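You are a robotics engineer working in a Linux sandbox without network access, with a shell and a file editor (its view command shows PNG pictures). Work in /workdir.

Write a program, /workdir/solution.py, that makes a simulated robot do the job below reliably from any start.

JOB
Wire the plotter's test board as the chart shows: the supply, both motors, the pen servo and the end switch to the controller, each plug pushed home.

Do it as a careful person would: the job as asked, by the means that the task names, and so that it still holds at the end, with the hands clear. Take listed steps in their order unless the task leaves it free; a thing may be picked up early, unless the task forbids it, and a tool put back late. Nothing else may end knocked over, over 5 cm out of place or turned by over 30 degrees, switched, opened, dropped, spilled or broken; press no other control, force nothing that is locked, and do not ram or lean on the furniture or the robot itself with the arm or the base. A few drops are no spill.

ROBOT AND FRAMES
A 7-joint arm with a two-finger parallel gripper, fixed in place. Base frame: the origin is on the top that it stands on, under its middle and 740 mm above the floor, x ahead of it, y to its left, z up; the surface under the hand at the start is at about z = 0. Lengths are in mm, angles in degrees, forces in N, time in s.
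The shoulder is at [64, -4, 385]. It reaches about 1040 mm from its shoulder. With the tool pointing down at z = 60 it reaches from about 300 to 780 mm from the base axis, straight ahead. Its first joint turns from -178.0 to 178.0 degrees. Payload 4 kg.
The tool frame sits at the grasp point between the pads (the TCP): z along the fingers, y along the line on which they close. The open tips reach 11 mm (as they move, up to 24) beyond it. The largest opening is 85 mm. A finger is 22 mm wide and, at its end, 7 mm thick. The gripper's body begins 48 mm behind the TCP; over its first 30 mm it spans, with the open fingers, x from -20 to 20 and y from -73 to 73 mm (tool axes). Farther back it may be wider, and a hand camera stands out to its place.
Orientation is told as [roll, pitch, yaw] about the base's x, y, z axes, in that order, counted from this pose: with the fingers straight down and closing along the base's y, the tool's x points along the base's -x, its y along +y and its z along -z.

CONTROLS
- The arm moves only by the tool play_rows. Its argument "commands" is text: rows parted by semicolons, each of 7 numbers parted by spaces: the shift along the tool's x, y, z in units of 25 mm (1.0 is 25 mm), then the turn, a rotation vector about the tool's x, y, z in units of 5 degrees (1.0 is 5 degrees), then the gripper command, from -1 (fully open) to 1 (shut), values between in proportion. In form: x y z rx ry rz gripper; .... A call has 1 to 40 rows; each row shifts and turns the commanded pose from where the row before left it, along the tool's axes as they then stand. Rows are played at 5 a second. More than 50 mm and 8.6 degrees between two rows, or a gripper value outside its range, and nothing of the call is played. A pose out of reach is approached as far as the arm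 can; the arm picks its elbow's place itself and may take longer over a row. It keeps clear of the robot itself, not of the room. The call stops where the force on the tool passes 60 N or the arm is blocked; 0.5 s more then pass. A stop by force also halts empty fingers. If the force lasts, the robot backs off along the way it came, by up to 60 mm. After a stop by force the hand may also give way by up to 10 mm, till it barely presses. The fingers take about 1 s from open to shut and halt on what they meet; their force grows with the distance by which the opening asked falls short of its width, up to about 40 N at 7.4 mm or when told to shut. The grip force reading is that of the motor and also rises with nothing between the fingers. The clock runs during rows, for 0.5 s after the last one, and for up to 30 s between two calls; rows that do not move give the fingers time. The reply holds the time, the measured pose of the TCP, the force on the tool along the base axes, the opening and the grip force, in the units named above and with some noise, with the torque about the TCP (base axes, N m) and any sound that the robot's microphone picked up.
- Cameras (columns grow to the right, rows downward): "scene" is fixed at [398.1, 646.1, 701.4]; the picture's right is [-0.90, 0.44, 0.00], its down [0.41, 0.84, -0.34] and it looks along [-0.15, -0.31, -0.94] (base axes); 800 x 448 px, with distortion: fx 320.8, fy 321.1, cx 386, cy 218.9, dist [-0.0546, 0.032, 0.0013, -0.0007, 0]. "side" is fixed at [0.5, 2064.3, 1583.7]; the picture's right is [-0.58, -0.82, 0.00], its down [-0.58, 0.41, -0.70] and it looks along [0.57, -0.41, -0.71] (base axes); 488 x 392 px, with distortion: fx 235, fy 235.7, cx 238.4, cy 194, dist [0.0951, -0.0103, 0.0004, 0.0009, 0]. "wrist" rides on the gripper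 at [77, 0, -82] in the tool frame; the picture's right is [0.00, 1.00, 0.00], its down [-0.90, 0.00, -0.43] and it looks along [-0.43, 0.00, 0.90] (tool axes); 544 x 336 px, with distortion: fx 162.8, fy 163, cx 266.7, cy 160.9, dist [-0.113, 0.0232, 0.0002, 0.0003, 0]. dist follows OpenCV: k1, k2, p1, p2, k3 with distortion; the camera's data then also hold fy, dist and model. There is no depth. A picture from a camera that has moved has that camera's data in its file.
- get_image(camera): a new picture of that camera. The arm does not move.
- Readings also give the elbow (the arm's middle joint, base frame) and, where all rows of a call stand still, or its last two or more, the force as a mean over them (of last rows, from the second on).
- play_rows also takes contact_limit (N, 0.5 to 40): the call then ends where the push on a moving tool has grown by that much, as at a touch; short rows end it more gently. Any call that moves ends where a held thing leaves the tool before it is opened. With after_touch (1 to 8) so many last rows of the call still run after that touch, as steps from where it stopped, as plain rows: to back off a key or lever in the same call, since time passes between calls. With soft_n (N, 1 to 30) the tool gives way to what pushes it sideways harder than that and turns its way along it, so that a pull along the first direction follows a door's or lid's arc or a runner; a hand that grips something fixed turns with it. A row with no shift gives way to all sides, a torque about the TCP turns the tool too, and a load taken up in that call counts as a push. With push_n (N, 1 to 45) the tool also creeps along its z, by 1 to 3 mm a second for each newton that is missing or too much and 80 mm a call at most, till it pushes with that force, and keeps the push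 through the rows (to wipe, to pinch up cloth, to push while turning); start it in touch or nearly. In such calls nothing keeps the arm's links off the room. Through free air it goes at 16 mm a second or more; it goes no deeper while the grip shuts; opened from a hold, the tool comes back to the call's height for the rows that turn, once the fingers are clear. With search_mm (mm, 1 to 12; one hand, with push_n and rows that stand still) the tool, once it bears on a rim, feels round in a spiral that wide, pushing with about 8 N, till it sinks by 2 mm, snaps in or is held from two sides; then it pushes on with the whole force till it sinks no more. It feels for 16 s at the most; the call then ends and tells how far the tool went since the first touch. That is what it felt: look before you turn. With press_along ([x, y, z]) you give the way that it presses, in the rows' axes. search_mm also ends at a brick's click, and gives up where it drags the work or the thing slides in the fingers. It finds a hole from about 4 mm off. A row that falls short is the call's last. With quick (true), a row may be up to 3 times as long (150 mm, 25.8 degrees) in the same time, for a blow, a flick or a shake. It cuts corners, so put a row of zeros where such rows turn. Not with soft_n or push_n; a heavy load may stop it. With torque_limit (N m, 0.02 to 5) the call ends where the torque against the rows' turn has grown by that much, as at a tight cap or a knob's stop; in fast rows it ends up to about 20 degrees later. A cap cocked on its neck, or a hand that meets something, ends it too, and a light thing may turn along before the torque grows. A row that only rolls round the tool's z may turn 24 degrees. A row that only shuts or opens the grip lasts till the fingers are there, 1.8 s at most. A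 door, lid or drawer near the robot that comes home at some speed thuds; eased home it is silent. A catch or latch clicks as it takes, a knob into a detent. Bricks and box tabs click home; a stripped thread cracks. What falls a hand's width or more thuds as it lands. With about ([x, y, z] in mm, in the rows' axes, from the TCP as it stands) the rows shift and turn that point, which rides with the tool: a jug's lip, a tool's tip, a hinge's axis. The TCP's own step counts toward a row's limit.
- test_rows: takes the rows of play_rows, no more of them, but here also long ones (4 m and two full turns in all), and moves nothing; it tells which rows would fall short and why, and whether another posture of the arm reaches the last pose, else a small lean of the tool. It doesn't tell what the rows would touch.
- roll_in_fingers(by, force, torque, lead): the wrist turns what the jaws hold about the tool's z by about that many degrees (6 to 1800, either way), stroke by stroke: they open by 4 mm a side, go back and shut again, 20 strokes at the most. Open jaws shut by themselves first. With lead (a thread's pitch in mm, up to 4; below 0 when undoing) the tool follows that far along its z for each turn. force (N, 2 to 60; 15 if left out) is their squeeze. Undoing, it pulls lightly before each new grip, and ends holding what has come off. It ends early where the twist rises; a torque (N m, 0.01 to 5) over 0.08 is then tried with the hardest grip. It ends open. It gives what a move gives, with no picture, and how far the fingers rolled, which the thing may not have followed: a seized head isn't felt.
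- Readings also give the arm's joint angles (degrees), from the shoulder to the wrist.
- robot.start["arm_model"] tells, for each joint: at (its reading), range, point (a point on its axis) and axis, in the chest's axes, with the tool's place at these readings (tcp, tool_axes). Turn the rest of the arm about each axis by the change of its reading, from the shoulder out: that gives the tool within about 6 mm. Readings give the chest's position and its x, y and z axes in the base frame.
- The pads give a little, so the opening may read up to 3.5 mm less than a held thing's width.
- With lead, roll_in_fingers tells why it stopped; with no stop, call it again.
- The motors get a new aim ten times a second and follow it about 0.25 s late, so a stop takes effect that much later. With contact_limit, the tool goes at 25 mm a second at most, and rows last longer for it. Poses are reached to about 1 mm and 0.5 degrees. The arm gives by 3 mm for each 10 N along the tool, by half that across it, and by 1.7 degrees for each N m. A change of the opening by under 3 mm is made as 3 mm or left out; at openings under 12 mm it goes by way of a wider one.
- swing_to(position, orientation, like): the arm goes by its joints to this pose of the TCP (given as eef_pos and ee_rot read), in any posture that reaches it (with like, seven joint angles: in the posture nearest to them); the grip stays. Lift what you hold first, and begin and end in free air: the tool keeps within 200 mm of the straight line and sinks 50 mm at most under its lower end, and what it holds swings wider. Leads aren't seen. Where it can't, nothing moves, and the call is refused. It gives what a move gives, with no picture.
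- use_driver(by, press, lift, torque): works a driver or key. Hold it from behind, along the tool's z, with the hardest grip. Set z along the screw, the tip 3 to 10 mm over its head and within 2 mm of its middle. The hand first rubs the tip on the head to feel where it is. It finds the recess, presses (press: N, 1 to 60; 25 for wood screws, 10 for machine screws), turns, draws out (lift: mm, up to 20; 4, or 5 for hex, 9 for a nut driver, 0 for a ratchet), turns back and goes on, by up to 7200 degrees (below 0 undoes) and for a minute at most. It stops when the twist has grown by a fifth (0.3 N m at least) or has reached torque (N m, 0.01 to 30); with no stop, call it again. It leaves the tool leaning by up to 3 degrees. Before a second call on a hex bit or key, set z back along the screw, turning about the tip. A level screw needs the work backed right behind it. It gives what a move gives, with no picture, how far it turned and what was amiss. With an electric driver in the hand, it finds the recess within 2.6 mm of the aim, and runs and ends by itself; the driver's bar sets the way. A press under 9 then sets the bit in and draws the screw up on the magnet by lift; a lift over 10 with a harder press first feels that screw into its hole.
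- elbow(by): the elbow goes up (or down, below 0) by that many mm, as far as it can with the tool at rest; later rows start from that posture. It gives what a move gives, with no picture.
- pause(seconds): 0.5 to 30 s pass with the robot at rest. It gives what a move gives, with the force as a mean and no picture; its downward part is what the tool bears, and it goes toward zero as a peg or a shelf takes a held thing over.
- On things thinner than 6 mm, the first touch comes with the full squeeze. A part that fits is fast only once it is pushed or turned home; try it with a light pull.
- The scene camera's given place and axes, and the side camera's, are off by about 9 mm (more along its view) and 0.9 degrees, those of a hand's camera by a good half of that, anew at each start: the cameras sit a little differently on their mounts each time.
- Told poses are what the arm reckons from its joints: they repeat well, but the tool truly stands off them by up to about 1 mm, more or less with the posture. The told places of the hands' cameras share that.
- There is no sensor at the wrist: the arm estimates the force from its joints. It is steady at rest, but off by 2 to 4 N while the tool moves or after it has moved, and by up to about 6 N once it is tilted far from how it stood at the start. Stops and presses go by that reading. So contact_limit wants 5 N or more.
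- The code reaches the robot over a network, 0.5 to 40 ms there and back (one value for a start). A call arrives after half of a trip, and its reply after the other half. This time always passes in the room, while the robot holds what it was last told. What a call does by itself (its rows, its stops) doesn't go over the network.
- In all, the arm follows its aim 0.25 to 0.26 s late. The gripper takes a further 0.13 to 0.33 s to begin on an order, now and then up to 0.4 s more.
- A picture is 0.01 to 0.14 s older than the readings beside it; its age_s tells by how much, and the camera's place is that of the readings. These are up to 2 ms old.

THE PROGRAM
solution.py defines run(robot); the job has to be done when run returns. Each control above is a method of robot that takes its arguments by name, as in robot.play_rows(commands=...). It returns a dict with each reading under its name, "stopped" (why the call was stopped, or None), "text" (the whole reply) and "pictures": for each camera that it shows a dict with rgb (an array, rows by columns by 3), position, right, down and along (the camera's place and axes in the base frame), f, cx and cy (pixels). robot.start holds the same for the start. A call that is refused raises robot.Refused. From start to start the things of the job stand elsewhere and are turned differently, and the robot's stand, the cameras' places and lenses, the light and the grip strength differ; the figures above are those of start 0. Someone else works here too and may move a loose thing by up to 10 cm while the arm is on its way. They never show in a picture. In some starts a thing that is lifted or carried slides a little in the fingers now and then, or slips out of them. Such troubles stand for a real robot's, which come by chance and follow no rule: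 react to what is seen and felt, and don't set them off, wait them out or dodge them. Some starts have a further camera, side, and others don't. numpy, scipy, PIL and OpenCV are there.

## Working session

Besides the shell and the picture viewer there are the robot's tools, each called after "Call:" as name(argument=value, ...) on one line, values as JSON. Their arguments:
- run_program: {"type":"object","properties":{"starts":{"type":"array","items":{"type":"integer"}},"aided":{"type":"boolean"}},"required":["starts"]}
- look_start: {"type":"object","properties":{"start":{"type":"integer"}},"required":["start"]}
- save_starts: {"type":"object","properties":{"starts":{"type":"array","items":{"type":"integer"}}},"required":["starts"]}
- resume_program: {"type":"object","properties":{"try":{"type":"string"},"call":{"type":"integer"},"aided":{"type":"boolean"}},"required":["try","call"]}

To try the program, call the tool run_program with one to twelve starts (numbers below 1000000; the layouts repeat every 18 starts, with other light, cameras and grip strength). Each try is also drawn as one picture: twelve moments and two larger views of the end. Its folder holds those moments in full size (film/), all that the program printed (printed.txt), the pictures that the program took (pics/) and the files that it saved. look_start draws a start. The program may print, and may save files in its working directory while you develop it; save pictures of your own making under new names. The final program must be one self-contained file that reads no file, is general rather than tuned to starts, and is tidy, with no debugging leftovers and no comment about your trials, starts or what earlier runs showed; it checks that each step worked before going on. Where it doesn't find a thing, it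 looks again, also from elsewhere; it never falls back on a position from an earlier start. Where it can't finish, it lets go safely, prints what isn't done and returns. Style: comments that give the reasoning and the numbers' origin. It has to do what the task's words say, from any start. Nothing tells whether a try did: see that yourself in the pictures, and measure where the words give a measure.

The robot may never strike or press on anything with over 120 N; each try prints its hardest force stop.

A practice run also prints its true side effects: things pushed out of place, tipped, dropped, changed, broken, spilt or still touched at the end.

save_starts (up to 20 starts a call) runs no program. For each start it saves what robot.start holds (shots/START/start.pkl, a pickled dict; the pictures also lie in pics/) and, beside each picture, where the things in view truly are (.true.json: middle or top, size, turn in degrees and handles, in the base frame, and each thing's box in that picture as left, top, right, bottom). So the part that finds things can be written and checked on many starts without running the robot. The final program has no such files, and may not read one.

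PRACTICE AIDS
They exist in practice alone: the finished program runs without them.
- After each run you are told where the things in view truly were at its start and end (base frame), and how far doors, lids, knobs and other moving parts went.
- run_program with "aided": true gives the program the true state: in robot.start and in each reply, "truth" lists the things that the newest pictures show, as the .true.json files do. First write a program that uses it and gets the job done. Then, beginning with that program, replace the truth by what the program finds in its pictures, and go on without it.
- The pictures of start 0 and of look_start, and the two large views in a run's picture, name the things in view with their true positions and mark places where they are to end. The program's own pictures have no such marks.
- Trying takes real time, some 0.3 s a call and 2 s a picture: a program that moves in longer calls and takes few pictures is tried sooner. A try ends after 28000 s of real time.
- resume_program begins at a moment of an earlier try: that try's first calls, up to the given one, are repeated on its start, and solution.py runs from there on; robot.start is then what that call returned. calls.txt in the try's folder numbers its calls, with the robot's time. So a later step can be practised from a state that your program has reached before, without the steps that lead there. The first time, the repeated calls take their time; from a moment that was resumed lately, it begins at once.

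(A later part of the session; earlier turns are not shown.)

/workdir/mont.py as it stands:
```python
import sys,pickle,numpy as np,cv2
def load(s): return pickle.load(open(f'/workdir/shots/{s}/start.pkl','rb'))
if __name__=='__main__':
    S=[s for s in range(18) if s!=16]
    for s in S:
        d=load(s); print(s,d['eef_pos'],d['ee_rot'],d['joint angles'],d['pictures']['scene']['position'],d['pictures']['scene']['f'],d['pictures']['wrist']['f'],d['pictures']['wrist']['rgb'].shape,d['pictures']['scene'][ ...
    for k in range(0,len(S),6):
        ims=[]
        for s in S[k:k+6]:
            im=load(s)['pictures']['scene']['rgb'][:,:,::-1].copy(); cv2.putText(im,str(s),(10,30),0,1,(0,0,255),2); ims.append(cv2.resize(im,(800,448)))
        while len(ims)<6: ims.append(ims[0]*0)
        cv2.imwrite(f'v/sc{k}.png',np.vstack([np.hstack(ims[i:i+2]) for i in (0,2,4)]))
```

```bash
cd /workdir; python3 - <<'E'
from mont import *
a=load(8)['pictures']['scene']['rgb'][190:350,170:550,::-1]
b=load(6)['pictures']['scene']['rgb'][90:250,40:420,::-1]
cv2.imwrite('v/z.png',cv2.resize(np.vstack([a,b]),None,fx=4,fy=4,interpolation=cv2.INTER_CUBIC))
import json
for s in range(18):
    if s==16: continue
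    for c in ('scene','wrist','side'):
        for t in json.load(open(f'shots/{s}/pics/000_{c}.true.json'))['things']:
            if 'chart' in t['name']: print(s,c,t)
ims=[]
for s in [s for s in range(18) if s!=16]:
    im=load(s)['pictures']['wrist']['rgb'][:,:,::-1].copy(); cv2.putText(im,str(s),(10,30),0,1,(0,0,255),2); ims.append(im)
ims.append(ims[0]*0)
cv2.imwrite('v/w.png',np.vstack([np.hstack(ims[i:i+3]) for i in range(0,12,3)]))
E
```

```text
1 scene {'name': 'wiring chart', 'centre': [282.0, -373.0, 133.0], 'size': [420.0, 193.0, 265.0], 'yaw': 139.0, 'tilt': 0, 'foot_top_z': [0.0, 265.0], 'box': [450, 184, 568, 327]}
1 wrist {'name': 'wiring chart', 'centre': [282.0, -373.0, 133.0], 'size': [420.0, 193.0, 265.0], 'yaw': 139.0, 'tilt': 0, 'foot_top_z': [0.0, 265.0], 'box': [-196, -122, 211, 107]}
1 side {'name': 'wiring chart', 'centre': [282.0, -373.0, 133.0], 'size': [420.0, 193.0, 265.0], 'yaw': 139.0, 'tilt': 0, 'foot_top_z': [0.0, 265.0], 'box': [121, 49, 179, 98]}
2 scene {'name': 'wiring chart', 'centre': [316.0, -315.0, 133.0], 'size': [420.0, 193.0, 265.0], 'yaw': 130.0, 'tilt': 0, 'foot_top_z': [0.0, 265.0], 'box': [220, 140, 326, 273]}
2 wrist {'name': 'wiring chart', 'centre': [316.0, -315.0, 133.0], 'size': [420.0, 193.0, 265.0], 'yaw': 130.0, 'tilt': 0, 'foot_top_z': [0.0, 265.0], 'box': [211, 30, 429, 205]}
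2 side {'name': 'wiring chart', 'centre': [316.0, -315.0, 133.0], 'size': [420.0, 193.0, 265.0], 'yaw': 130.0, 'tilt': 0, 'foot_top_z': [0.0, 265.0], 'box': [39, 140, 87, 174]}
4 scene {'name': 'wiring chart', 'centre': [240.0, -367.0, 133.0], 'size': [420.0, 193.0, 265.0], 'yaw': 140.0, 'tilt': 0, 'foot_top_z': [0.0, 265.0], 'box': [393, 126, 544, 278]}
4 wrist {'name': 'wiring chart', 'centre': [240.0, -367.0, 133.0], 'size': [420.0, 193.0, 265.0], 'yaw': 140.0, 'tilt': 0, 'foot_top_z': [0.0, 265.0], 'box': [133, -29, 398, 153]}
4 side {'name': 'wiring chart', 'centre': [240.0, -367.0, 133.0], 'size': [420.0, 193.0, 265.0], 'yaw': 140.0, 'tilt': 0, 'foot_top_z': [0.0, 265.0], 'box': [361, 157, 439, 214]}
5 scene {'name': 'wiring chart', 'centre': [225.0, -342.0, 133.0], 'size': [420.0, 193.0, 265.0], 'yaw': 145.0, 'tilt': 0, 'foot_top_z': [0.0, 265.0], 'box': [290, 98, 458, 271]}
5 wrist {'name': 'wiring chart', 'centre': [225.0, -342.0, 133.0], 'size': [420.0, 193.0, 265.0], 'yaw': 145.0, 'tilt': 0, 'foot_top_z': [0.0, 265.0], 'box': [159, -29, 392, 190]}
5 side {'name': 'wiring chart', 'centre': [225.0, -342.0, 133.0], 'size': [420.0, 193.0, 265.0], 'yaw': 145.0, 'tilt': 0, 'foot_top_z': [0.0, 265.0], 'box': [148, 40, 182, 80]}
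8 scene {'name': 'wiring chart', 'centre': [463.0, -50.0, 133.0], 'size': [420.0, 193.0, 265.0], 'yaw': -179.0, 'tilt': 0, 'foot_top_z': [0.0, 265.0], 'box': [273, 62, 484, 213]}
8 wrist {'name': 'wiring chart', 'centre': [463.0, -50.0, 133.0], 'size': [420.0, 193.0, 265.0], 'yaw': -179.0, 'tilt': 0, 'foot_top_z': [0.0, 265.0], 'box': [-196, -122, 231, 292]}
8 side {'name': 'wiring chart', 'centre': [463.0, -50.0, 133.0], 'size': [420.0, 193.0, 265.0], 'yaw': -179.0, 'tilt': 0, 'foot_top_z': [0.0, 265.0], 'box': [378, 171, 446, 215]}
11 scene {'name': 'wiring chart', 'centre': [390.0, 18.0, 133.0], 'size': [420.0, 193.0, 265.0], 'yaw': 179.0, 'tilt': 0, 'foot_top_z': [0.0, 265.0], 'box': [355, 103, 536, 252]}
11 wrist {'name': 'wiring chart', 'centre': [390.0, 18.0, 133.0], 'size': [420.0, 193.0, 265.0], 'yaw': 179.0, 'tilt': 0, 'foot_top_z': [0.0, 265.0], 'box': [-179, -94, 213, 262]}
11 side {'name': 'wiring chart', 'centre': [390.0, 18.0, 133.0], 'size': [420.0, 193.0, 265.0], 'yaw': 179.0, 'tilt': 0, 'foot_top_z': [0.0, 265.0], 'box': [358, 166, 432, 226]}
14 scene {'name': 'wiring chart', 'centre': [240.0, -363.0, 133.0], 'size': [420.0, 193.0, 265.0], 'yaw': 128.0, 'tilt': 0, 'foot_top_z': [0.0, 265.0], 'box': [418, 140, 582, 297]}
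14 wrist {'name': 'wiring chart', 'centre': [240.0, -363.0, 133.0], 'size': [420.0, 193.0, 265.0], 'yaw': 128.0, 'tilt': 0, 'foot_top_z': [0.0, 265.0], 'box': [-196, -122, 252, 92]}
14 side {'name': 'wiring chart', 'centre': [240.0, -363.0, 133.0], 'size': [420.0, 193.0, 265.0], 'yaw': 128.0, 'tilt': 0, 'foot_top_z': [0.0, 265.0], 'box': [363, 162, 438, 220]}
17 scene {'name': 'wiring chart', 'centre': [275.0, -364.0, 133.0], 'size': [420.0, 193.0, 265.0], 'yaw': 132.0, 'tilt': 0, 'foot_top_z': [0.0, 265.0], 'box': [530, 161, 807, 378]}
17 wrist {'name': 'wiring chart', 'centre': [275.0, -364.0, 133.0], 'size': [420.0, 193.0, 265.0], 'yaw': 132.0, 'tilt': 0, 'foot_top_z': [0.0, 265.0], 'box': [122, -29, 361, 184]}
17 side {'name': 'wiring chart', 'centre': [275.0, -364.0, 133.0], 'size': [420.0, 193.0, 265.0], 'yaw': 132.0, 'tilt': 0, 'foot_top_z': [0.0, 265.0], 'box': [36, 47, 95, 97]}
```

View /workdir/v/z.png

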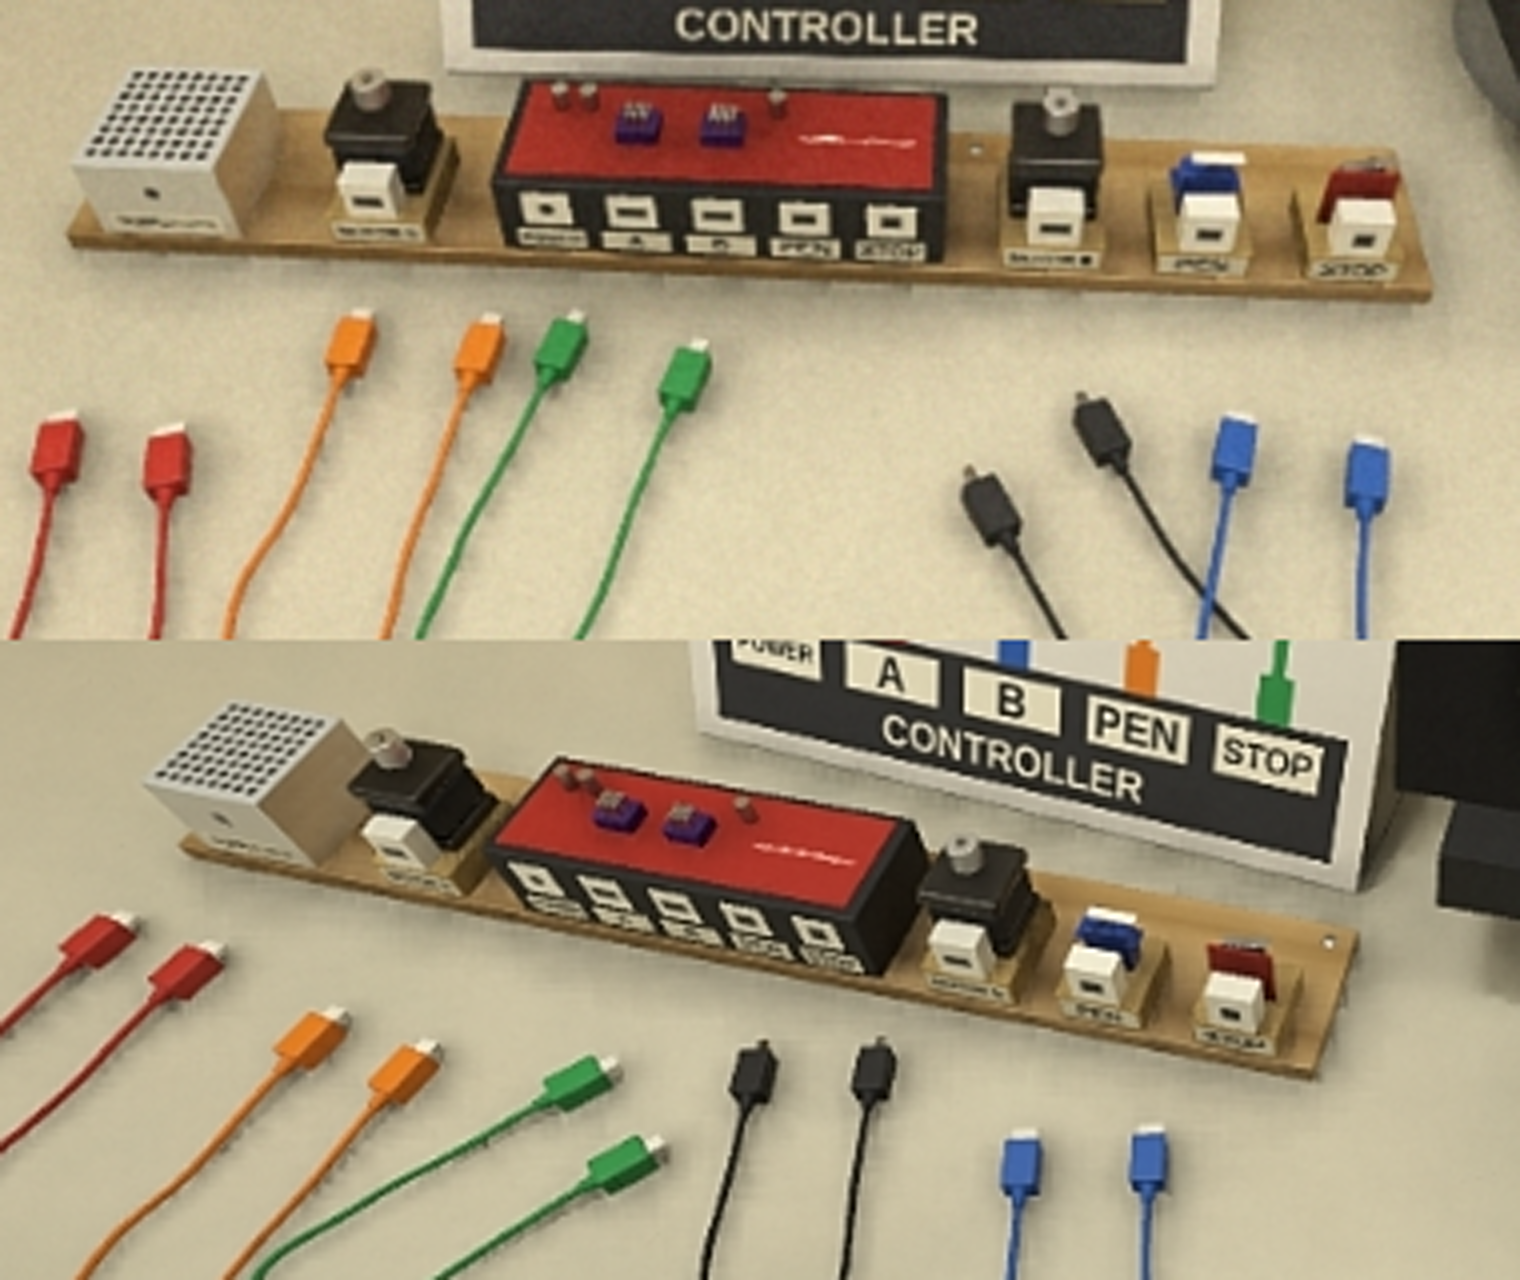

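View /workdir/v/w.png

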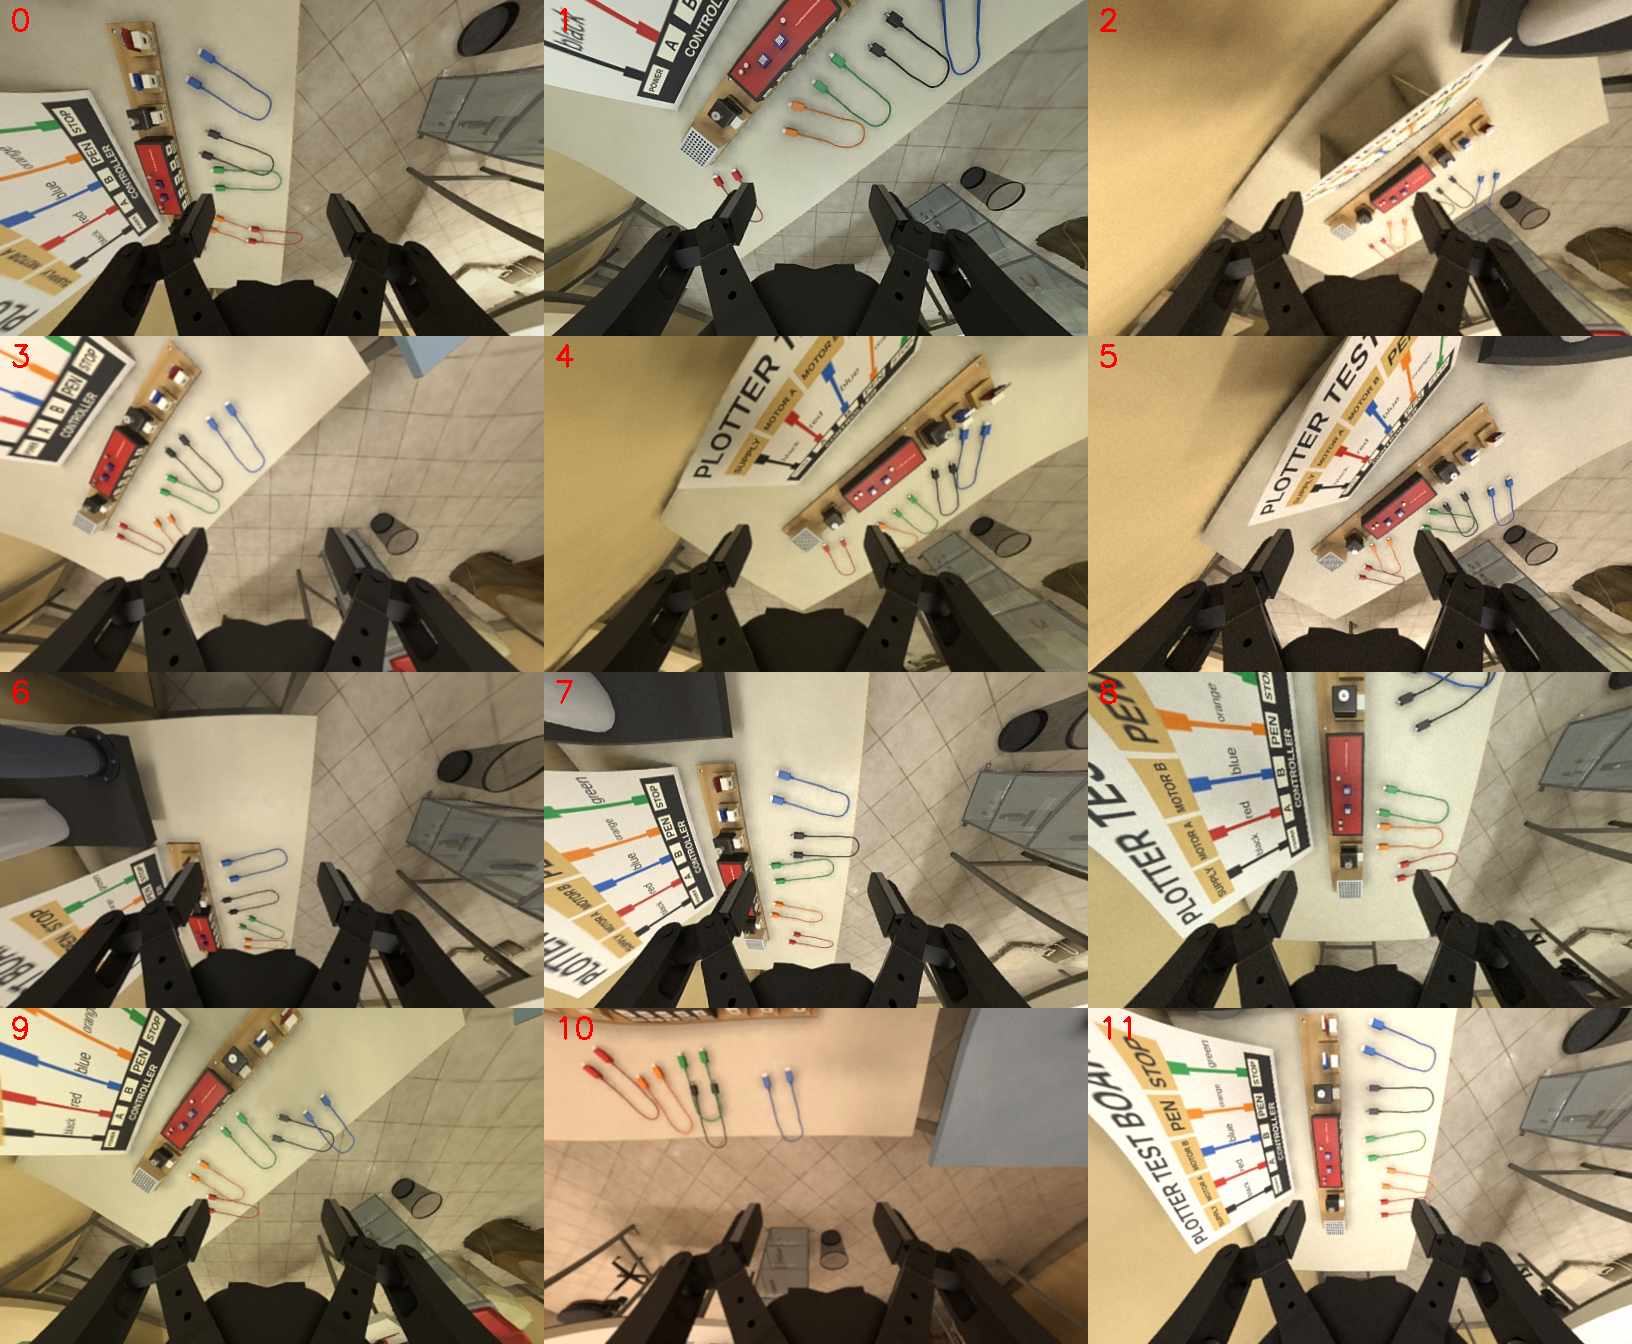

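```bash
cd /workdir; cat > lib.py <<'E'
import numpy as np, cv2, pickle
from scipy.spatial.transform import Rotation as Rot
R0=np.diag([-1.,1,-1])
def rmat(rpy): return Rot.from_euler('xyz',rpy,degrees=True).as_matrix()@R0
def rpy(R): return Rot.from_matrix(R@R0).as_euler('xyz',degrees=True)
def down(yaw,pitch=0,roll=0): return rmat([roll,pitch,yaw])
def cam_of(p):
    K=np.array([[p['f'],0,p['cx']],[0,p.get('fy',p['f']),p['cy']],[0,0,1.]])
    R=np.array([p['right'],p['down'],p['along']],float).T
    u,_,v=np.linalg.svd(R)
    return K,np.array(p['dist'],float),u@v,np.array(p['position'],float)
def proj(p,X):
    K,d,R,t=cam_of(p)
    Xc=(np.asarray(X,float).reshape(-1,3)-t)@R
    return cv2.projectPoints(Xc,np.zeros(3),np.zeros(3),K,d)[0].reshape(-1,2)
def rays(p,uv):
    K,d,R,t=cam_of(p)
    n=cv2.undistortPointsIter(np.asarray(uv,float).reshape(-1,1,2),K,d,None,None,(3,50,1e-9)).reshape(-1,2)
    return t,np.c_[n,np.ones(len(n))]@R.T
def onz(p,uv,z):
    t,r=rays(p,uv); return t+r*((z-t[2])/r[:,2])[:,None]
class Arm:
    def __init__(s,robot): s.r=robot; s.last=robot.start; s.g=-1.; s.shots=[]
    @property
    def p(s): return np.array(s.last['eef_pos'],float)
    @property
    def R(s): return rmat(s.last['ee_rot'])
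    def rows(s,p,R,g,step=40,turn=8,p0=None,R_=None):
        p0=s.p if p0 is None else p0; Ra=s.R if R_ is None else R_
        rv=Rot.from_matrix(Ra.T@R).as_rotvec()
        n=int(max(1,np.ceil(np.linalg.norm(p-p0)/step),np.ceil(np.degrees(np.linalg.norm(rv))/turn)))
        out=[]
        for i in range(n):
            Ri=Ra@Rot.from_rotvec(rv*i/n).as_matrix()
            out.append([*(Ri.T@(p-p0)/n/25),*(np.degrees(rv)/n/5),g])
        return out
    def play(s,rows,**k):
        s.last=s.r.play_rows(commands='; '.join(' '.join(f'{v:.4f}' for v in r) for r in rows),**k); return s.last
    def go(s,p,R=None,g=None,step=40,**k):
        if g is not None: s.g=g
        return s.play(s.rows(np.array(p,float),s.R if R is None else R,s.g,step),**k)
    def shot(s,cam='wrist',tag=''):
        r=s.r.get_image(camera=cam); 
        d={k:v for k,v in r.items() if k!='pictures'}; d['pic']=dict(r['pictures'][cam]); d['tag']=tag; d['cam']=cam
        s.shots.append(d); pickle.dump(s.shots,open('shots.pkl','wb')); return d
E
python3 - <<'E'
from lib import *
from mont import load
p=load(8)['pictures']['scene']
for n,u in dict(sup=(152,193),mA=(366,202),pw=(546,209),A=(631,212),B=(716,216),pen=(803,219),stop=(890,222),mB=(1054,230),P=(1208,234),S=(1363,241)).items():
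    print(n,onz(p,[(u[0]+.5)/4-.5+170,(u[1]+.5)/4-.5+190],40).round(1))
E
cat > solution.py <<'E'
import sys,time; sys.path.insert(0,'/workdir')
from lib import *
def run(robot):
    import os; print(os.getcwd())
    a=Arm(robot)
    t=time.time()
    r=a.go([500,260,300],down(-90)); print(time.time()-t, list(r), r.get('pictures'),r['text'])
    t=time.time(); d=a.shot(); print(time.time()-t, d)
    r=a.go([450,260,200]); print(r['text']); a.shot()
    r=a.go([450,230,120]); print(r['text']); a.shot()
    for x in (750,650,550,450,350,250):
        r=a.go([x,200,70],down(-90)); print(r['text']); a.shot()
    a.shot('scene')
    r=a.go([450,220,100],down(-90))
    for x in (250,350,450,550,650,750):
        r=a.go([x,200,80],down(-90,-25)); print(r['text']); a.shot()
    a.shot('scene')
E
```

```text
sup [[761.3 173.7  40. ]]
mA [[657.5 174.2  40. ]]
pw [[572.  174.4  40. ]]
A [[532.2 174.3  40. ]]
B [[492.6 174.8  40. ]]
pen [[452.4 174.7  40. ]]
stop [[412.3 174.6  40. ]]
mB [[337.2 175.8  40. ]]
P [[266.9 174.9  40. ]]
S [[196.3 175.8  40. ]]
```

```bash
cd /workdir; sed -i 's/\[x,200,70\]/[x,215,60]/; s/\[x,200,80\]/[x,215,60]/' solution.py
```

```text
(no output)
```

Call:
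run_program(starts=[8])

```text
start 8: the program ran to its end; ended at 25 s after 33 calls; force stops 0; side effects: none; picture: runs/002_start8/film.png
truly, at the start (base frame, mm): black lead middle [299.0, 375.0, 3.0]; black plug middle [375.0, 305.0, 7.0], turned -153.0 degrees; black plug middle [327.0, 264.0, 7.0], turned -156.0 degrees; red lead middle [728.0, 403.0, 3.0]; red plug middle [776.0, 300.0, 7.0], turned -164.0 degrees; red plug middle [725.0, 304.0, 7.0], turned -163.0 degrees; blue lead middle [262.0, 378.0, 5.0]; blue plug middle [268.0, 272.0, 7.0], turned 166.0 degrees; blue plug middle [213.0, 282.0, 7.0], turned 167.0 degrees; orange lead middle [639.0, 340.0, 3.0]; orange plug middle [664.0, 237.0, 7.0], turned 180.0 degrees; orange plug middle [603.0, 237.0, 7.0], turned 175.0 degrees; green lead middle [559.0, 341.0, 3.0]; green plug middle [566.0, 233.0, 7.0], turned 167.0 degrees; green plug middle [508.0, 246.0, 7.0], turned 167.0 degrees; wiring chart middle [463.0, -50.0, 133.0], turned -179.0 degrees
truly, at the end (base frame, mm): black lead middle [299.0, 375.0, 3.0]; black plug middle [375.0, 305.0, 7.0], turned -153.0 degrees; black plug middle [327.0, 264.0, 7.0], turned -156.0 degrees; red lead middle [728.0, 403.0, 3.0]; red plug middle [776.0, 300.0, 7.0], turned -164.0 degrees; red plug middle [725.0, 304.0, 7.0], turned -163.0 degrees; blue lead middle [262.0, 378.0, 5.0]; blue plug middle [268.0, 272.0, 7.0], turned 166.0 degrees; blue plug middle [213.0, 282.0, 7.0], turned 167.0 degrees; orange lead middle [639.0, 340.0, 3.0]; orange plug middle [664.0, 237.0, 7.0], turned 180.0 degrees; orange plug middle [603.0, 237.0, 7.0], turned 175.0 degrees; green lead middle [559.0, 341.0, 3.0]; green plug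 middle [566.0, 233.0, 7.0], turned 167.0 degrees; green plug middle [508.0, 246.0, 7.0], turned 167.0 degrees; wiring chart middle [463.0, -50.0, 133.0], turned -179.0 degrees
ce: [-2.1, 0.6, -1.6]
torque: [0.11, -0.26, -0.31]
gripper_width: 85.2
grasp_force: 0.0
joint angles: [61.4, 51.2, 0.2, 117.1, 20.8, 35.3, 9.2]
elbow: [222.2, 284.9, 649.0]
joints allow a turn about the tool's z of: [270.0, -210.0]
chest position: [-0.2, -0.1, 384.8]
chest axes: [[1.0, 0.0, 0.0], [0.0, 1.0, 0.0], [0.0, 0.0, 1.0]]
time: 18.1
eef_pos: [350.4, 215.4, 58.9]
ee_rot: [-0.8, -25.3, -89.8]
force: [-1.7, 1.8, -0.9]
torque: [-0.21, -0.34, -0.35]
gripper_width: 85.2
grasp_force: 0.1
joint angles: [49.5, 54.1, -0.1, 104.6, 22.9, 43.9, 20.7]
elbow: [285.0, 256.1, 632.0]
joints allow a turn about the tool's z of: [270.0, -190.0]
chest position: [-0.2, -0.1, 384.8]
chest axes: [[1.0, 0.0, 0.0], [0.0, 1.0, 0.0], [0.0, 0.0, 1.0]]
time: 20.0
eef_pos: [449.0, 216.1, 61.1]
ee_rot: [0.5, -25.1, -90.1]
force: [-2.5, 2.0, -2.5]
torque: [-0.27, -0.37, -0.28]
gripper_width: 85.2
grasp_force: 0.1
joint angles: [42.5, 57.7, 1.1, 90.9, 23.4, 50.8, 30.3]
elbow: [326.0, 236.0, 610.1]
joints allow a turn about the tool's z of: [270.0, -170.0]
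chest position: [-0.2, -0.1, 384.8]
chest axes: [[1.0, 0.0, 0.0], [0.0, 1.0, 0.0], [0.0, 0.0, 1.0]]
time: 21.1
eef_pos: [550.8, 215.1, 59.5]
ee_rot: [-0.1, -25.0, -89.8]
force: [-1.8, 2.8, -0.6]
torque: [-0.18, -0.27, -0.46]
gripper_width: 85.2
grasp_force: 0.1
joint angles: [35.1, 64.7, 0.0, 70.9, 23.2, 61.5, 40.9]
elbow: [374.0, 214.1, 565.1]
joints allow a turn about the tool's z of: [260.0, -150.0]
chest position: [-0.2, -0.1, 384.8]
chest axes: [[1.0, 0.0, 0.0], [0.0, 1.0, 0.0], [0.0, 0.0, 1.0]]
time: 22.4
eef_pos: [649.5, 214.8, 60.3]
ee_rot: [-0.1, -24.6, -89.9]
force: [-1.9, 1.7, -1.1]
torque: [-0.23, -0.29, -0.33]
gripper_width: 85.2
grasp_force: 0.1
joint angles: [29.9, 75.2, -0.6, 43.4, 22.4, 75.5, 51.6]
elbow: [415.1, 198.0, 492.0]
joints allow a turn about the tool's z of: [250.0, -130.0]
chest position: [-0.2, -0.1, 384.8]
chest axes: [[1.0, 0.0, 0.0], [0.0, 1.0, 0.0], [0.0, 0.0, 1.0]]
time: 24.5
eef_pos: [708.8, 214.9, 60.0]
ee_rot: [0.3, -24.9, -90.3]
force: [-2.7, 3.2, -1.2]
torque: [-0.26, -0.35, -0.25]
gripper_width: 85.2
grasp_force: 0.1
joint angles: [28.0, 92.7, 0.4, 1.6, 21.7, 97.2, 62.4]
elbow: [434.1, 192.1, 365.0]
out of reach, approached as far as the arm can: row 2 (row 2: joint 4 at its end (1 is at the shoulder); short by 8.0 mm and 0.0 degrees)
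joints allow a turn about the tool's z of: [230.0, -110.0]
chest position: [-0.2, -0.1, 384.8]
chest axes: [[1.0, 0.0, 0.0], [0.0, 1.0, 0.0], [0.0, 0.0, 1.0]]
```

```bash
cd /workdir; ls runs/002_start8 runs/002_start8/pics | head -40; head -c 2500 runs/002_start8/printed.txt | cut -c1-600; cat > sv.py <<'E'
import sys,pickle,cv2,numpy as np
def view(run,idx,scale=1,cols=3,crop=None,out='v/a.png'):
    S=pickle.load(open(f'{run}/shots.pkl','rb')); ims=[]
    for i in idx:
        im=S[i]['pic']['rgb'][:,:,::-1].copy()
        if crop: im=im[crop[1]:crop[3],crop[0]:crop[2]]
        im=cv2.resize(im,None,fx=scale,fy=scale,interpolation=cv2.INTER_CUBIC); cv2.putText(im,f"{i} {S[i]['tag']}",(5,15),0,.5,(0,0,255),1); ims.append(im)
    grid(ims,cols,out)
def grid(ims,cols,out='v/a.png'):
    h=max(i.shape[0] for i in ims); w=max(i.shape[1] for i in ims)
    ims=[cv2.copyMakeBorder(i,0,h-i.shape[0],0,w-i.shape[1],0) for i in ims]
    while len(ims)%cols: ims.append(ims[0]*0)
    cv2.imwrite(out,np.vstack([np.hstack(ims[i:i+cols]) for i in range(0,len(ims),cols)]))
E
python3 -c "
from sv import *
view('runs/002_start8',[0,1,2,3,4,5,6,7,8,10,12,14])"
```

```text
runs/002_start8:
calls.txt
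film
film.png
pics
printed.txt
shots.pkl
solution.py

runs/002_start8/pics:
000_scene.json
000_scene.png
000_side.json
000_side.png
000_wrist.json
000_wrist.png
002_wrist.json
002_wrist.png
004_wrist.json
004_wrist.png
007_wrist.json
007_wrist.png
009_wrist.json
009_wrist.png
011_wrist.json
011_wrist.png
013_wrist.json
013_wrist.png
016_wrist.json
016_wrist.png
018_wrist.json
018_wrist.png
020_wrist.json
020_wrist.png
021_scene.json
021_scene.png
024_wrist.json
024_wrist.png
026_wrist.json
026_wrist.png
/workdir/runs/002_start8
2.3401119709014893 ['stopped', 'text', 'time', 'eef_pos', 'ee_rot', 'force', 'torque', 'gripper_width', 'grasp_force', 'joint angles', 'elbow', "joints allow a turn about the tool's z of", 'chest position', 'chest axes', 'pictures'] {} time: 3.0
eef_pos: [499.6, 259.9, 300.0]
ee_rot: [-0.1, -0.2, -90.1]
force: [-0.4, -1.1, 0.6]
torque: [0.26, -0.29, -0.4]
gripper_width: 85.2
grasp_force: 0.0
joint angles: [18.4, 34.3, -20.4, 81.4, 12.4, 66.8, 49.5]
elbow: [285.0, 69.2, 734.0]
joints allow a turn about the tool's z of: [280.0, -160.0]
chest position: [-0.2, -0.1, 384.8]
chest axes: [[1.0, 0.0, 0.0], [0.0, 1.0, 0.0], [0.0, 0.0, 1.0]]
1.3328971862792969 {'stopped': None, 'text': 'taken', 'taken': '', 'pic': {'position': array([499.5, 336.8, 381.9]), 'right': array([ 1.    , -0.0011, -0.0034]), 'down': array([ 5.000e-04, -9.014e-01,  4.331e-01]), 'along': array([-0.0034, -0.4331, -0.9013]), 'f': 162.8, 'cx': 266.7, 'cy': 160.9, 'fy': 163.0, 'dist': array([-0.113 ,  0.0232,  0.0002,  0.0003,  0.    ]), 'model': 'radial', 'age_s': 0.116, 'rgb': array([[[151, 143, 121],
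        [152, 147, 127],
        [154, 150, 128],
        ...,
        [161, 152, 130],
        [160, 150, 130],
        [157, 149, 126]],

       [[153, 145, 126],
        [155, 148, 129],
        [156, 151, 129],
        ...,
        [163, 155, 130],
        [163, 154, 132],
        [164, 157, 134]],

       [[150, 144, 122],
        [151, 144, 126],
        [153, 145, 125],
        ...,
        [163, 154, 131],
        [161, 149, 130],
        [166, 155, 134]],

       ...,

       [[166, 159, 144],
        [163, 158, 143],
        [161, 159, 142],
        ...,
        [178, 161, 110],
        [179, 164, 112],
        [173, 159, 106]],

       [[169, 164, 148],
        [166, 161, 146],
        [163, 160, 145],
        ...,
        [178, 160, 110],
        [178, 161, 111],
        [179, 161, 110]],

       [[167, 163, 146],
        [163, 159, 144],
        [157, 154, 141],
        ...,
        [176, 157, 105],
        [175, 157, 107],
        [176, 155, 105]]], shape=(336, 544, 3), dtype=uint8)}, 'tag': '', 'cam': 'wrist'}
time: 4.1
eef_pos: [450.7, 259.9, 200.6]
ee_rot: [-0.1, -0.2, -89.8]
force: [0.4, 1.5, -0.1]
torque: [-0.19, -0.12, -0.05]
gripper_width: 85.2
grasp_force: 0.0
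joint angles: [21.4, 37.1, -18.7, 98.0, 15.4, 47.6, 43.1]
elbow: [297.0, 86.9, 722.1]
joints allow a turn about the tool's z of: [290.0, -170.0]
chest position: [-0.2, -0.1, 384.8]
chest axes: [
```

View /workdir/v/a.png

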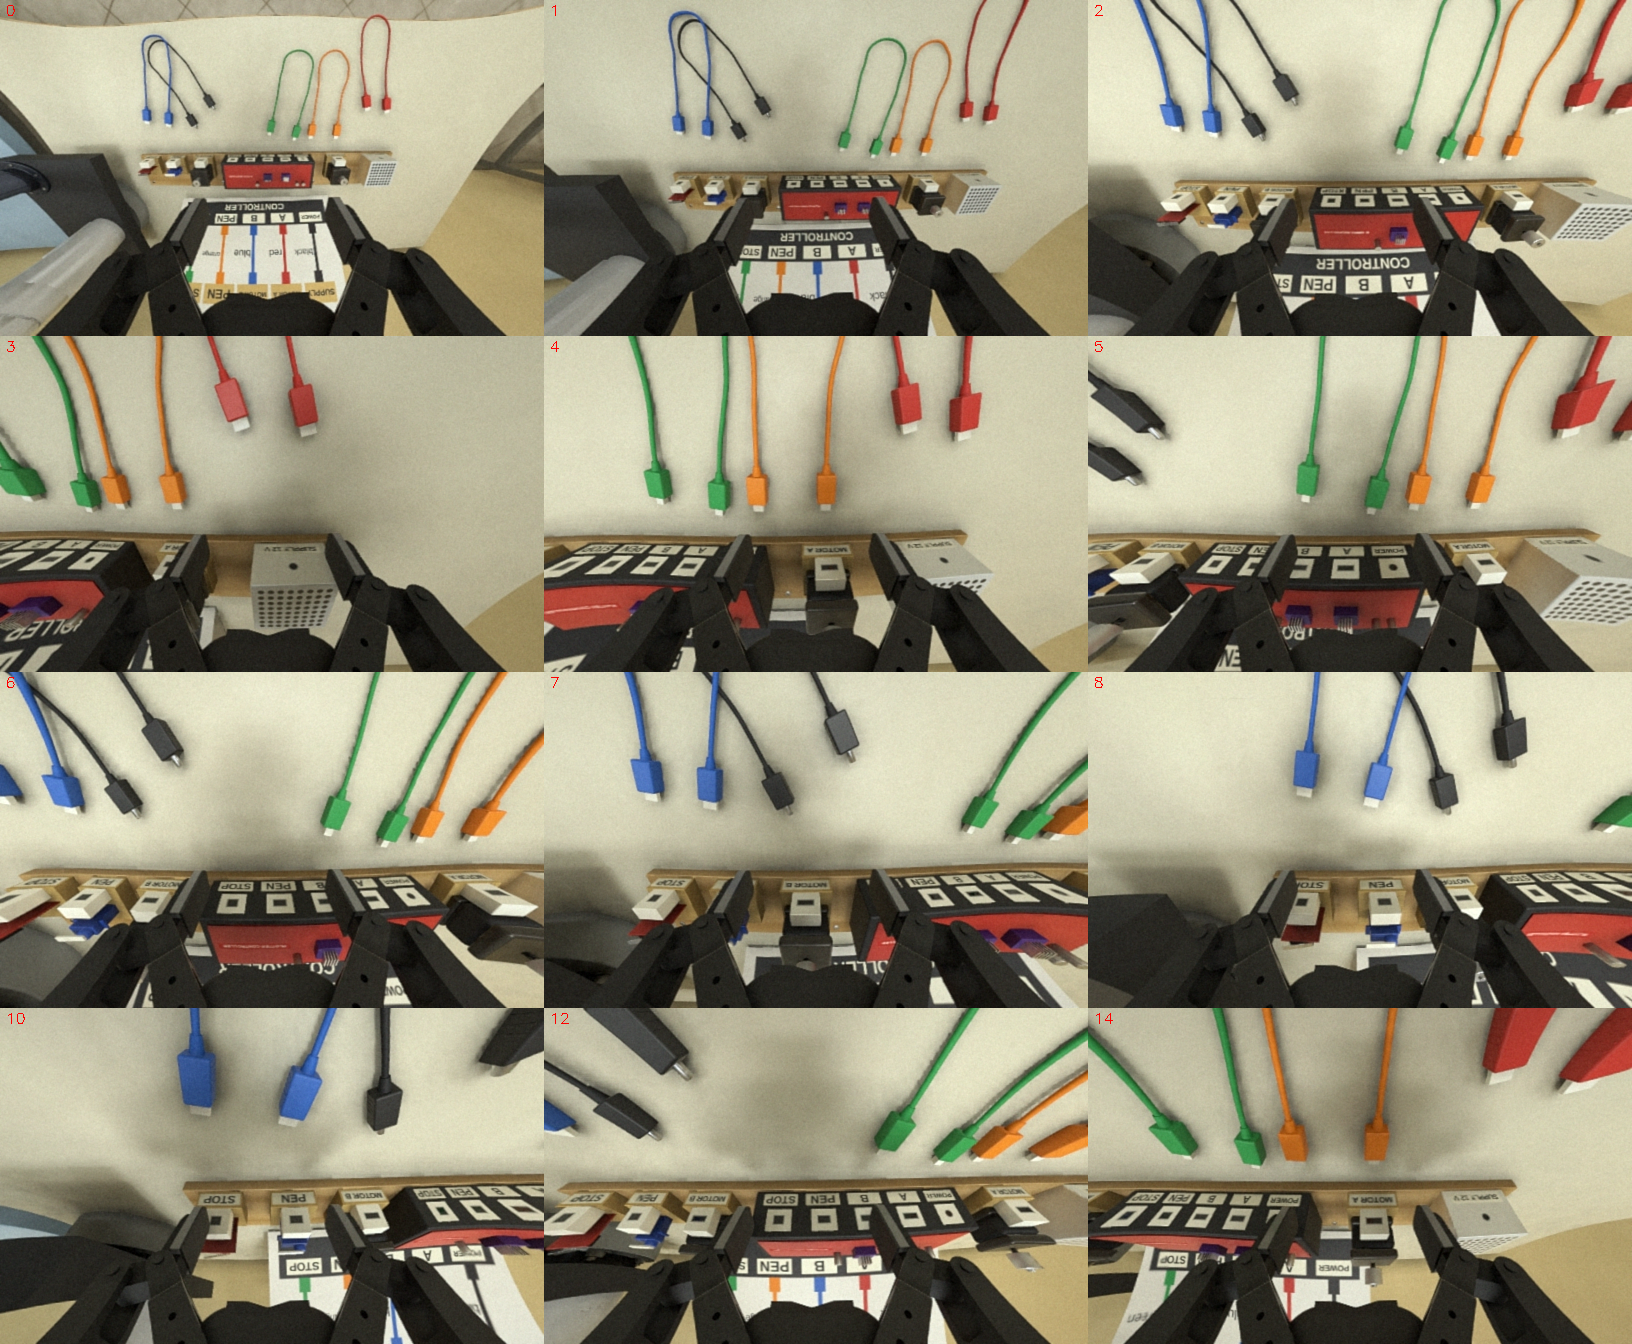

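```bash
cd /workdir; python3 -c "
from sv import *
S=pickle.load(open('runs/002_start8/shots.pkl','rb'))
def c(i,x,y,w=130,h=80,s=6): return cv2.resize(S[i]['pic']['rgb'][y:y+h,x:x+w,::-1],None,fx=s,fy=s,interpolation=cv2.INTER_CUBIC)
grid([c(10,190,170),c(12,205,170),c(13,205,170),c(3,230,190),c(10,170,50),c(3,205,30)],2)
"; cat runs/002_start8/calls.txt | cut -c1-200 | head -12
```

```text
1 3.0 s play_rows
2 3.0 s get_image
3 4.1 s play_rows
4 4.1 s get_image
5 5.2 s play_rows
6 5.2 s get_image
7 7.6 s play_rows
8 7.6 s get_image
9 8.8 s play_rows
10 8.8 s get_image
11 10.1 s play_rows
12 10.1 s get_image
```

View /workdir/v/a.png

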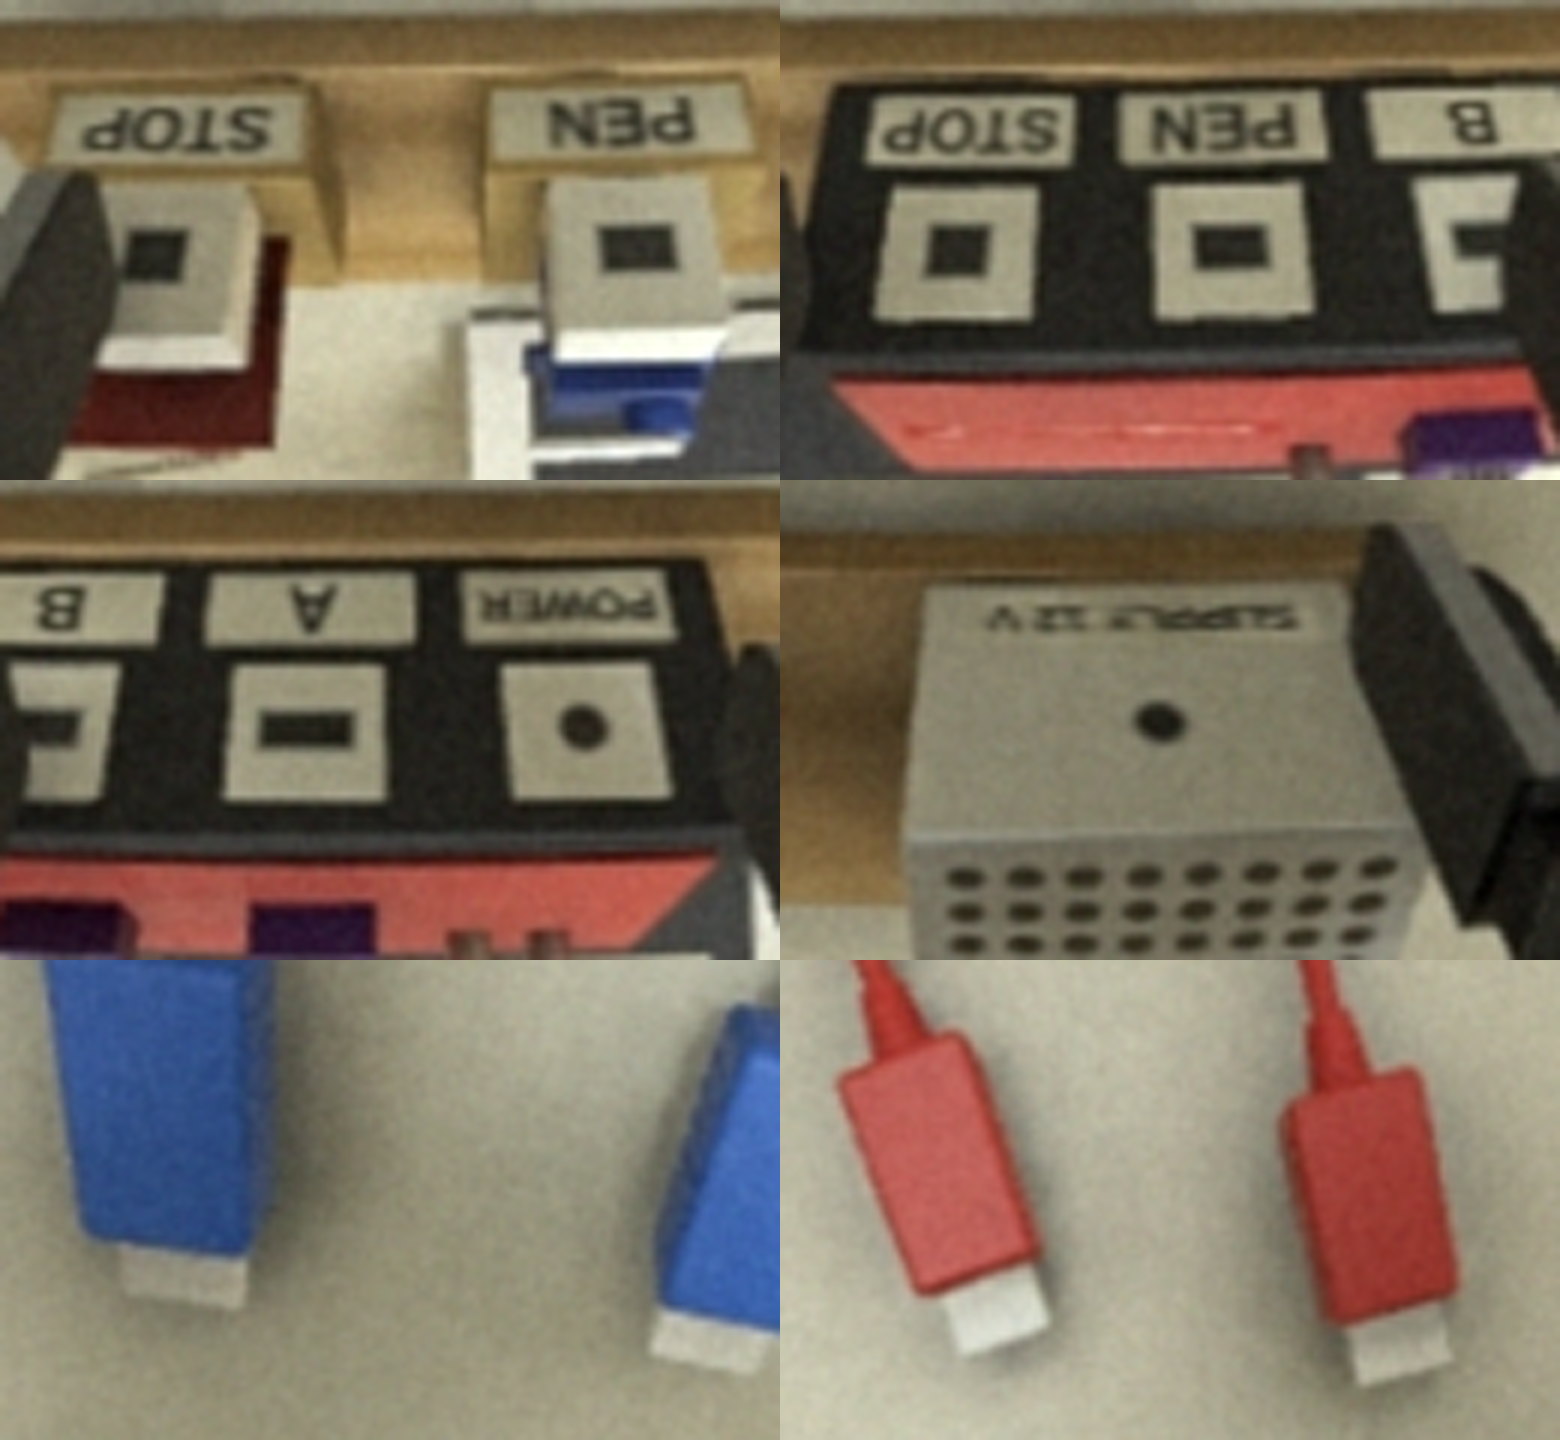

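View /workdir/runs/002_start8/film.png

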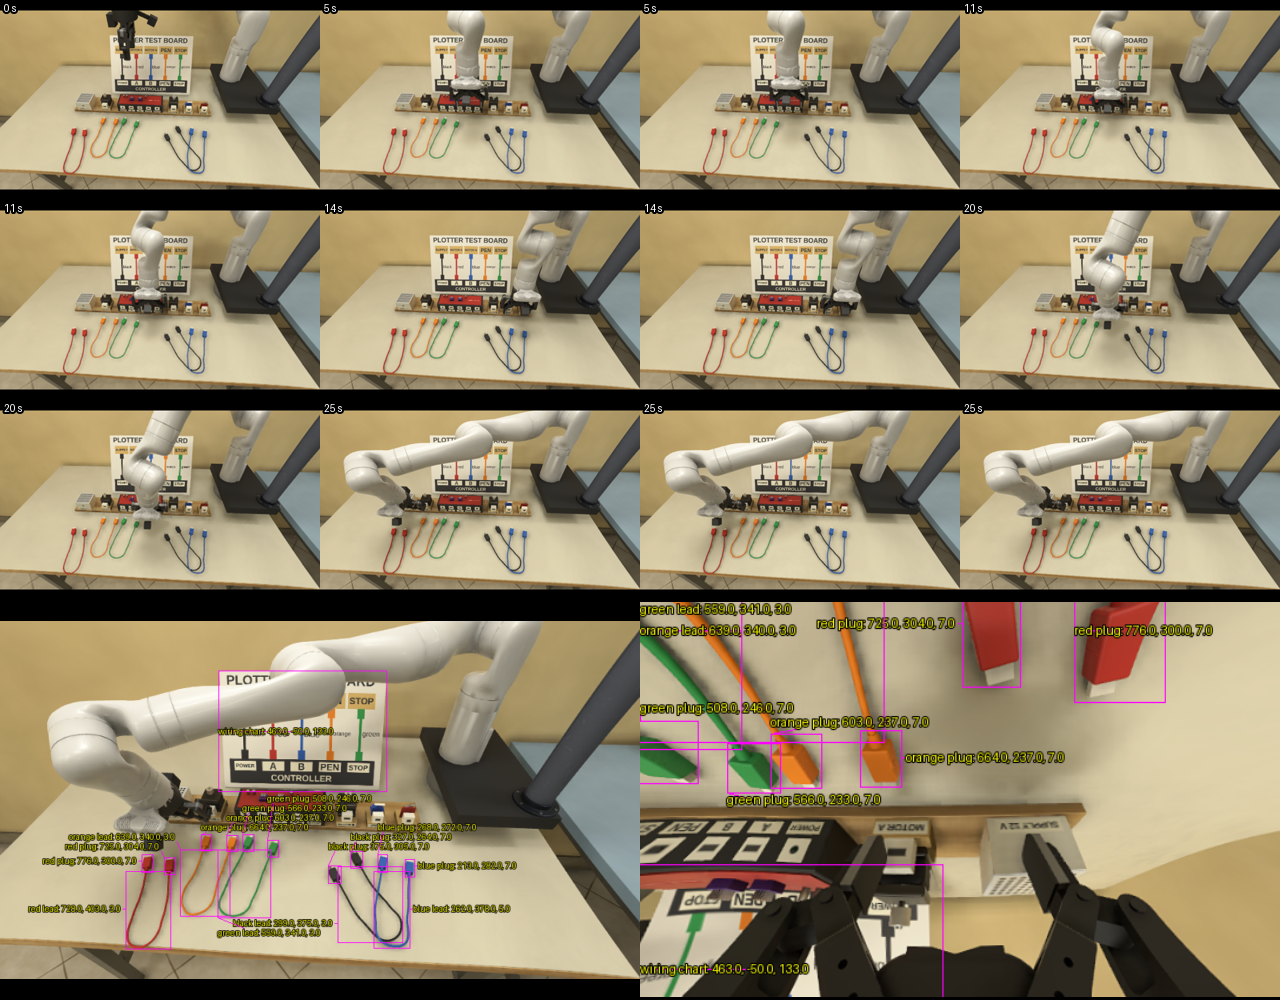

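```bash
cd /workdir; cat > ba0.py <<'E'
from lib import *
from sv import grid
from scipy.optimize import least_squares
S=[s for s in pickle.load(open('runs/002_start8/shots.pkl','rb')) if s['cam']=='wrist']
U=np.array([-270,-165,-80,-40,0,40,80,155,225,295.])
def rect(p,o,yaw,u0,u1,z0,z1,v=0,s=4):
    e=np.array([np.cos(yaw),np.sin(yaw),0]); n=np.array([-e[1],e[0],0])
    uu,zz=np.meshgrid(np.arange(u0,u1,1/s),np.arange(z1,z0,-1/s))
    X=o+uu[...,None]*e+v*n+zz[...,None]*np.array([0,0,1.])
    uv=proj(p,X).reshape(*uu.shape,2).astype(np.float32)
    return cv2.remap(p['rgb'],uv[...,0],uv[...,1],cv2.INTER_CUBIC)
if __name__=='__main__':
    ims=[rect(s['pic'],np.array([492,170,0.]),np.pi,-320,330,0,70,s=2.4)[:,:,::-1] for s in S[2:]]
    grid(ims[::2],1)
E
python3 ba0.py
```

```text
(no output)
```

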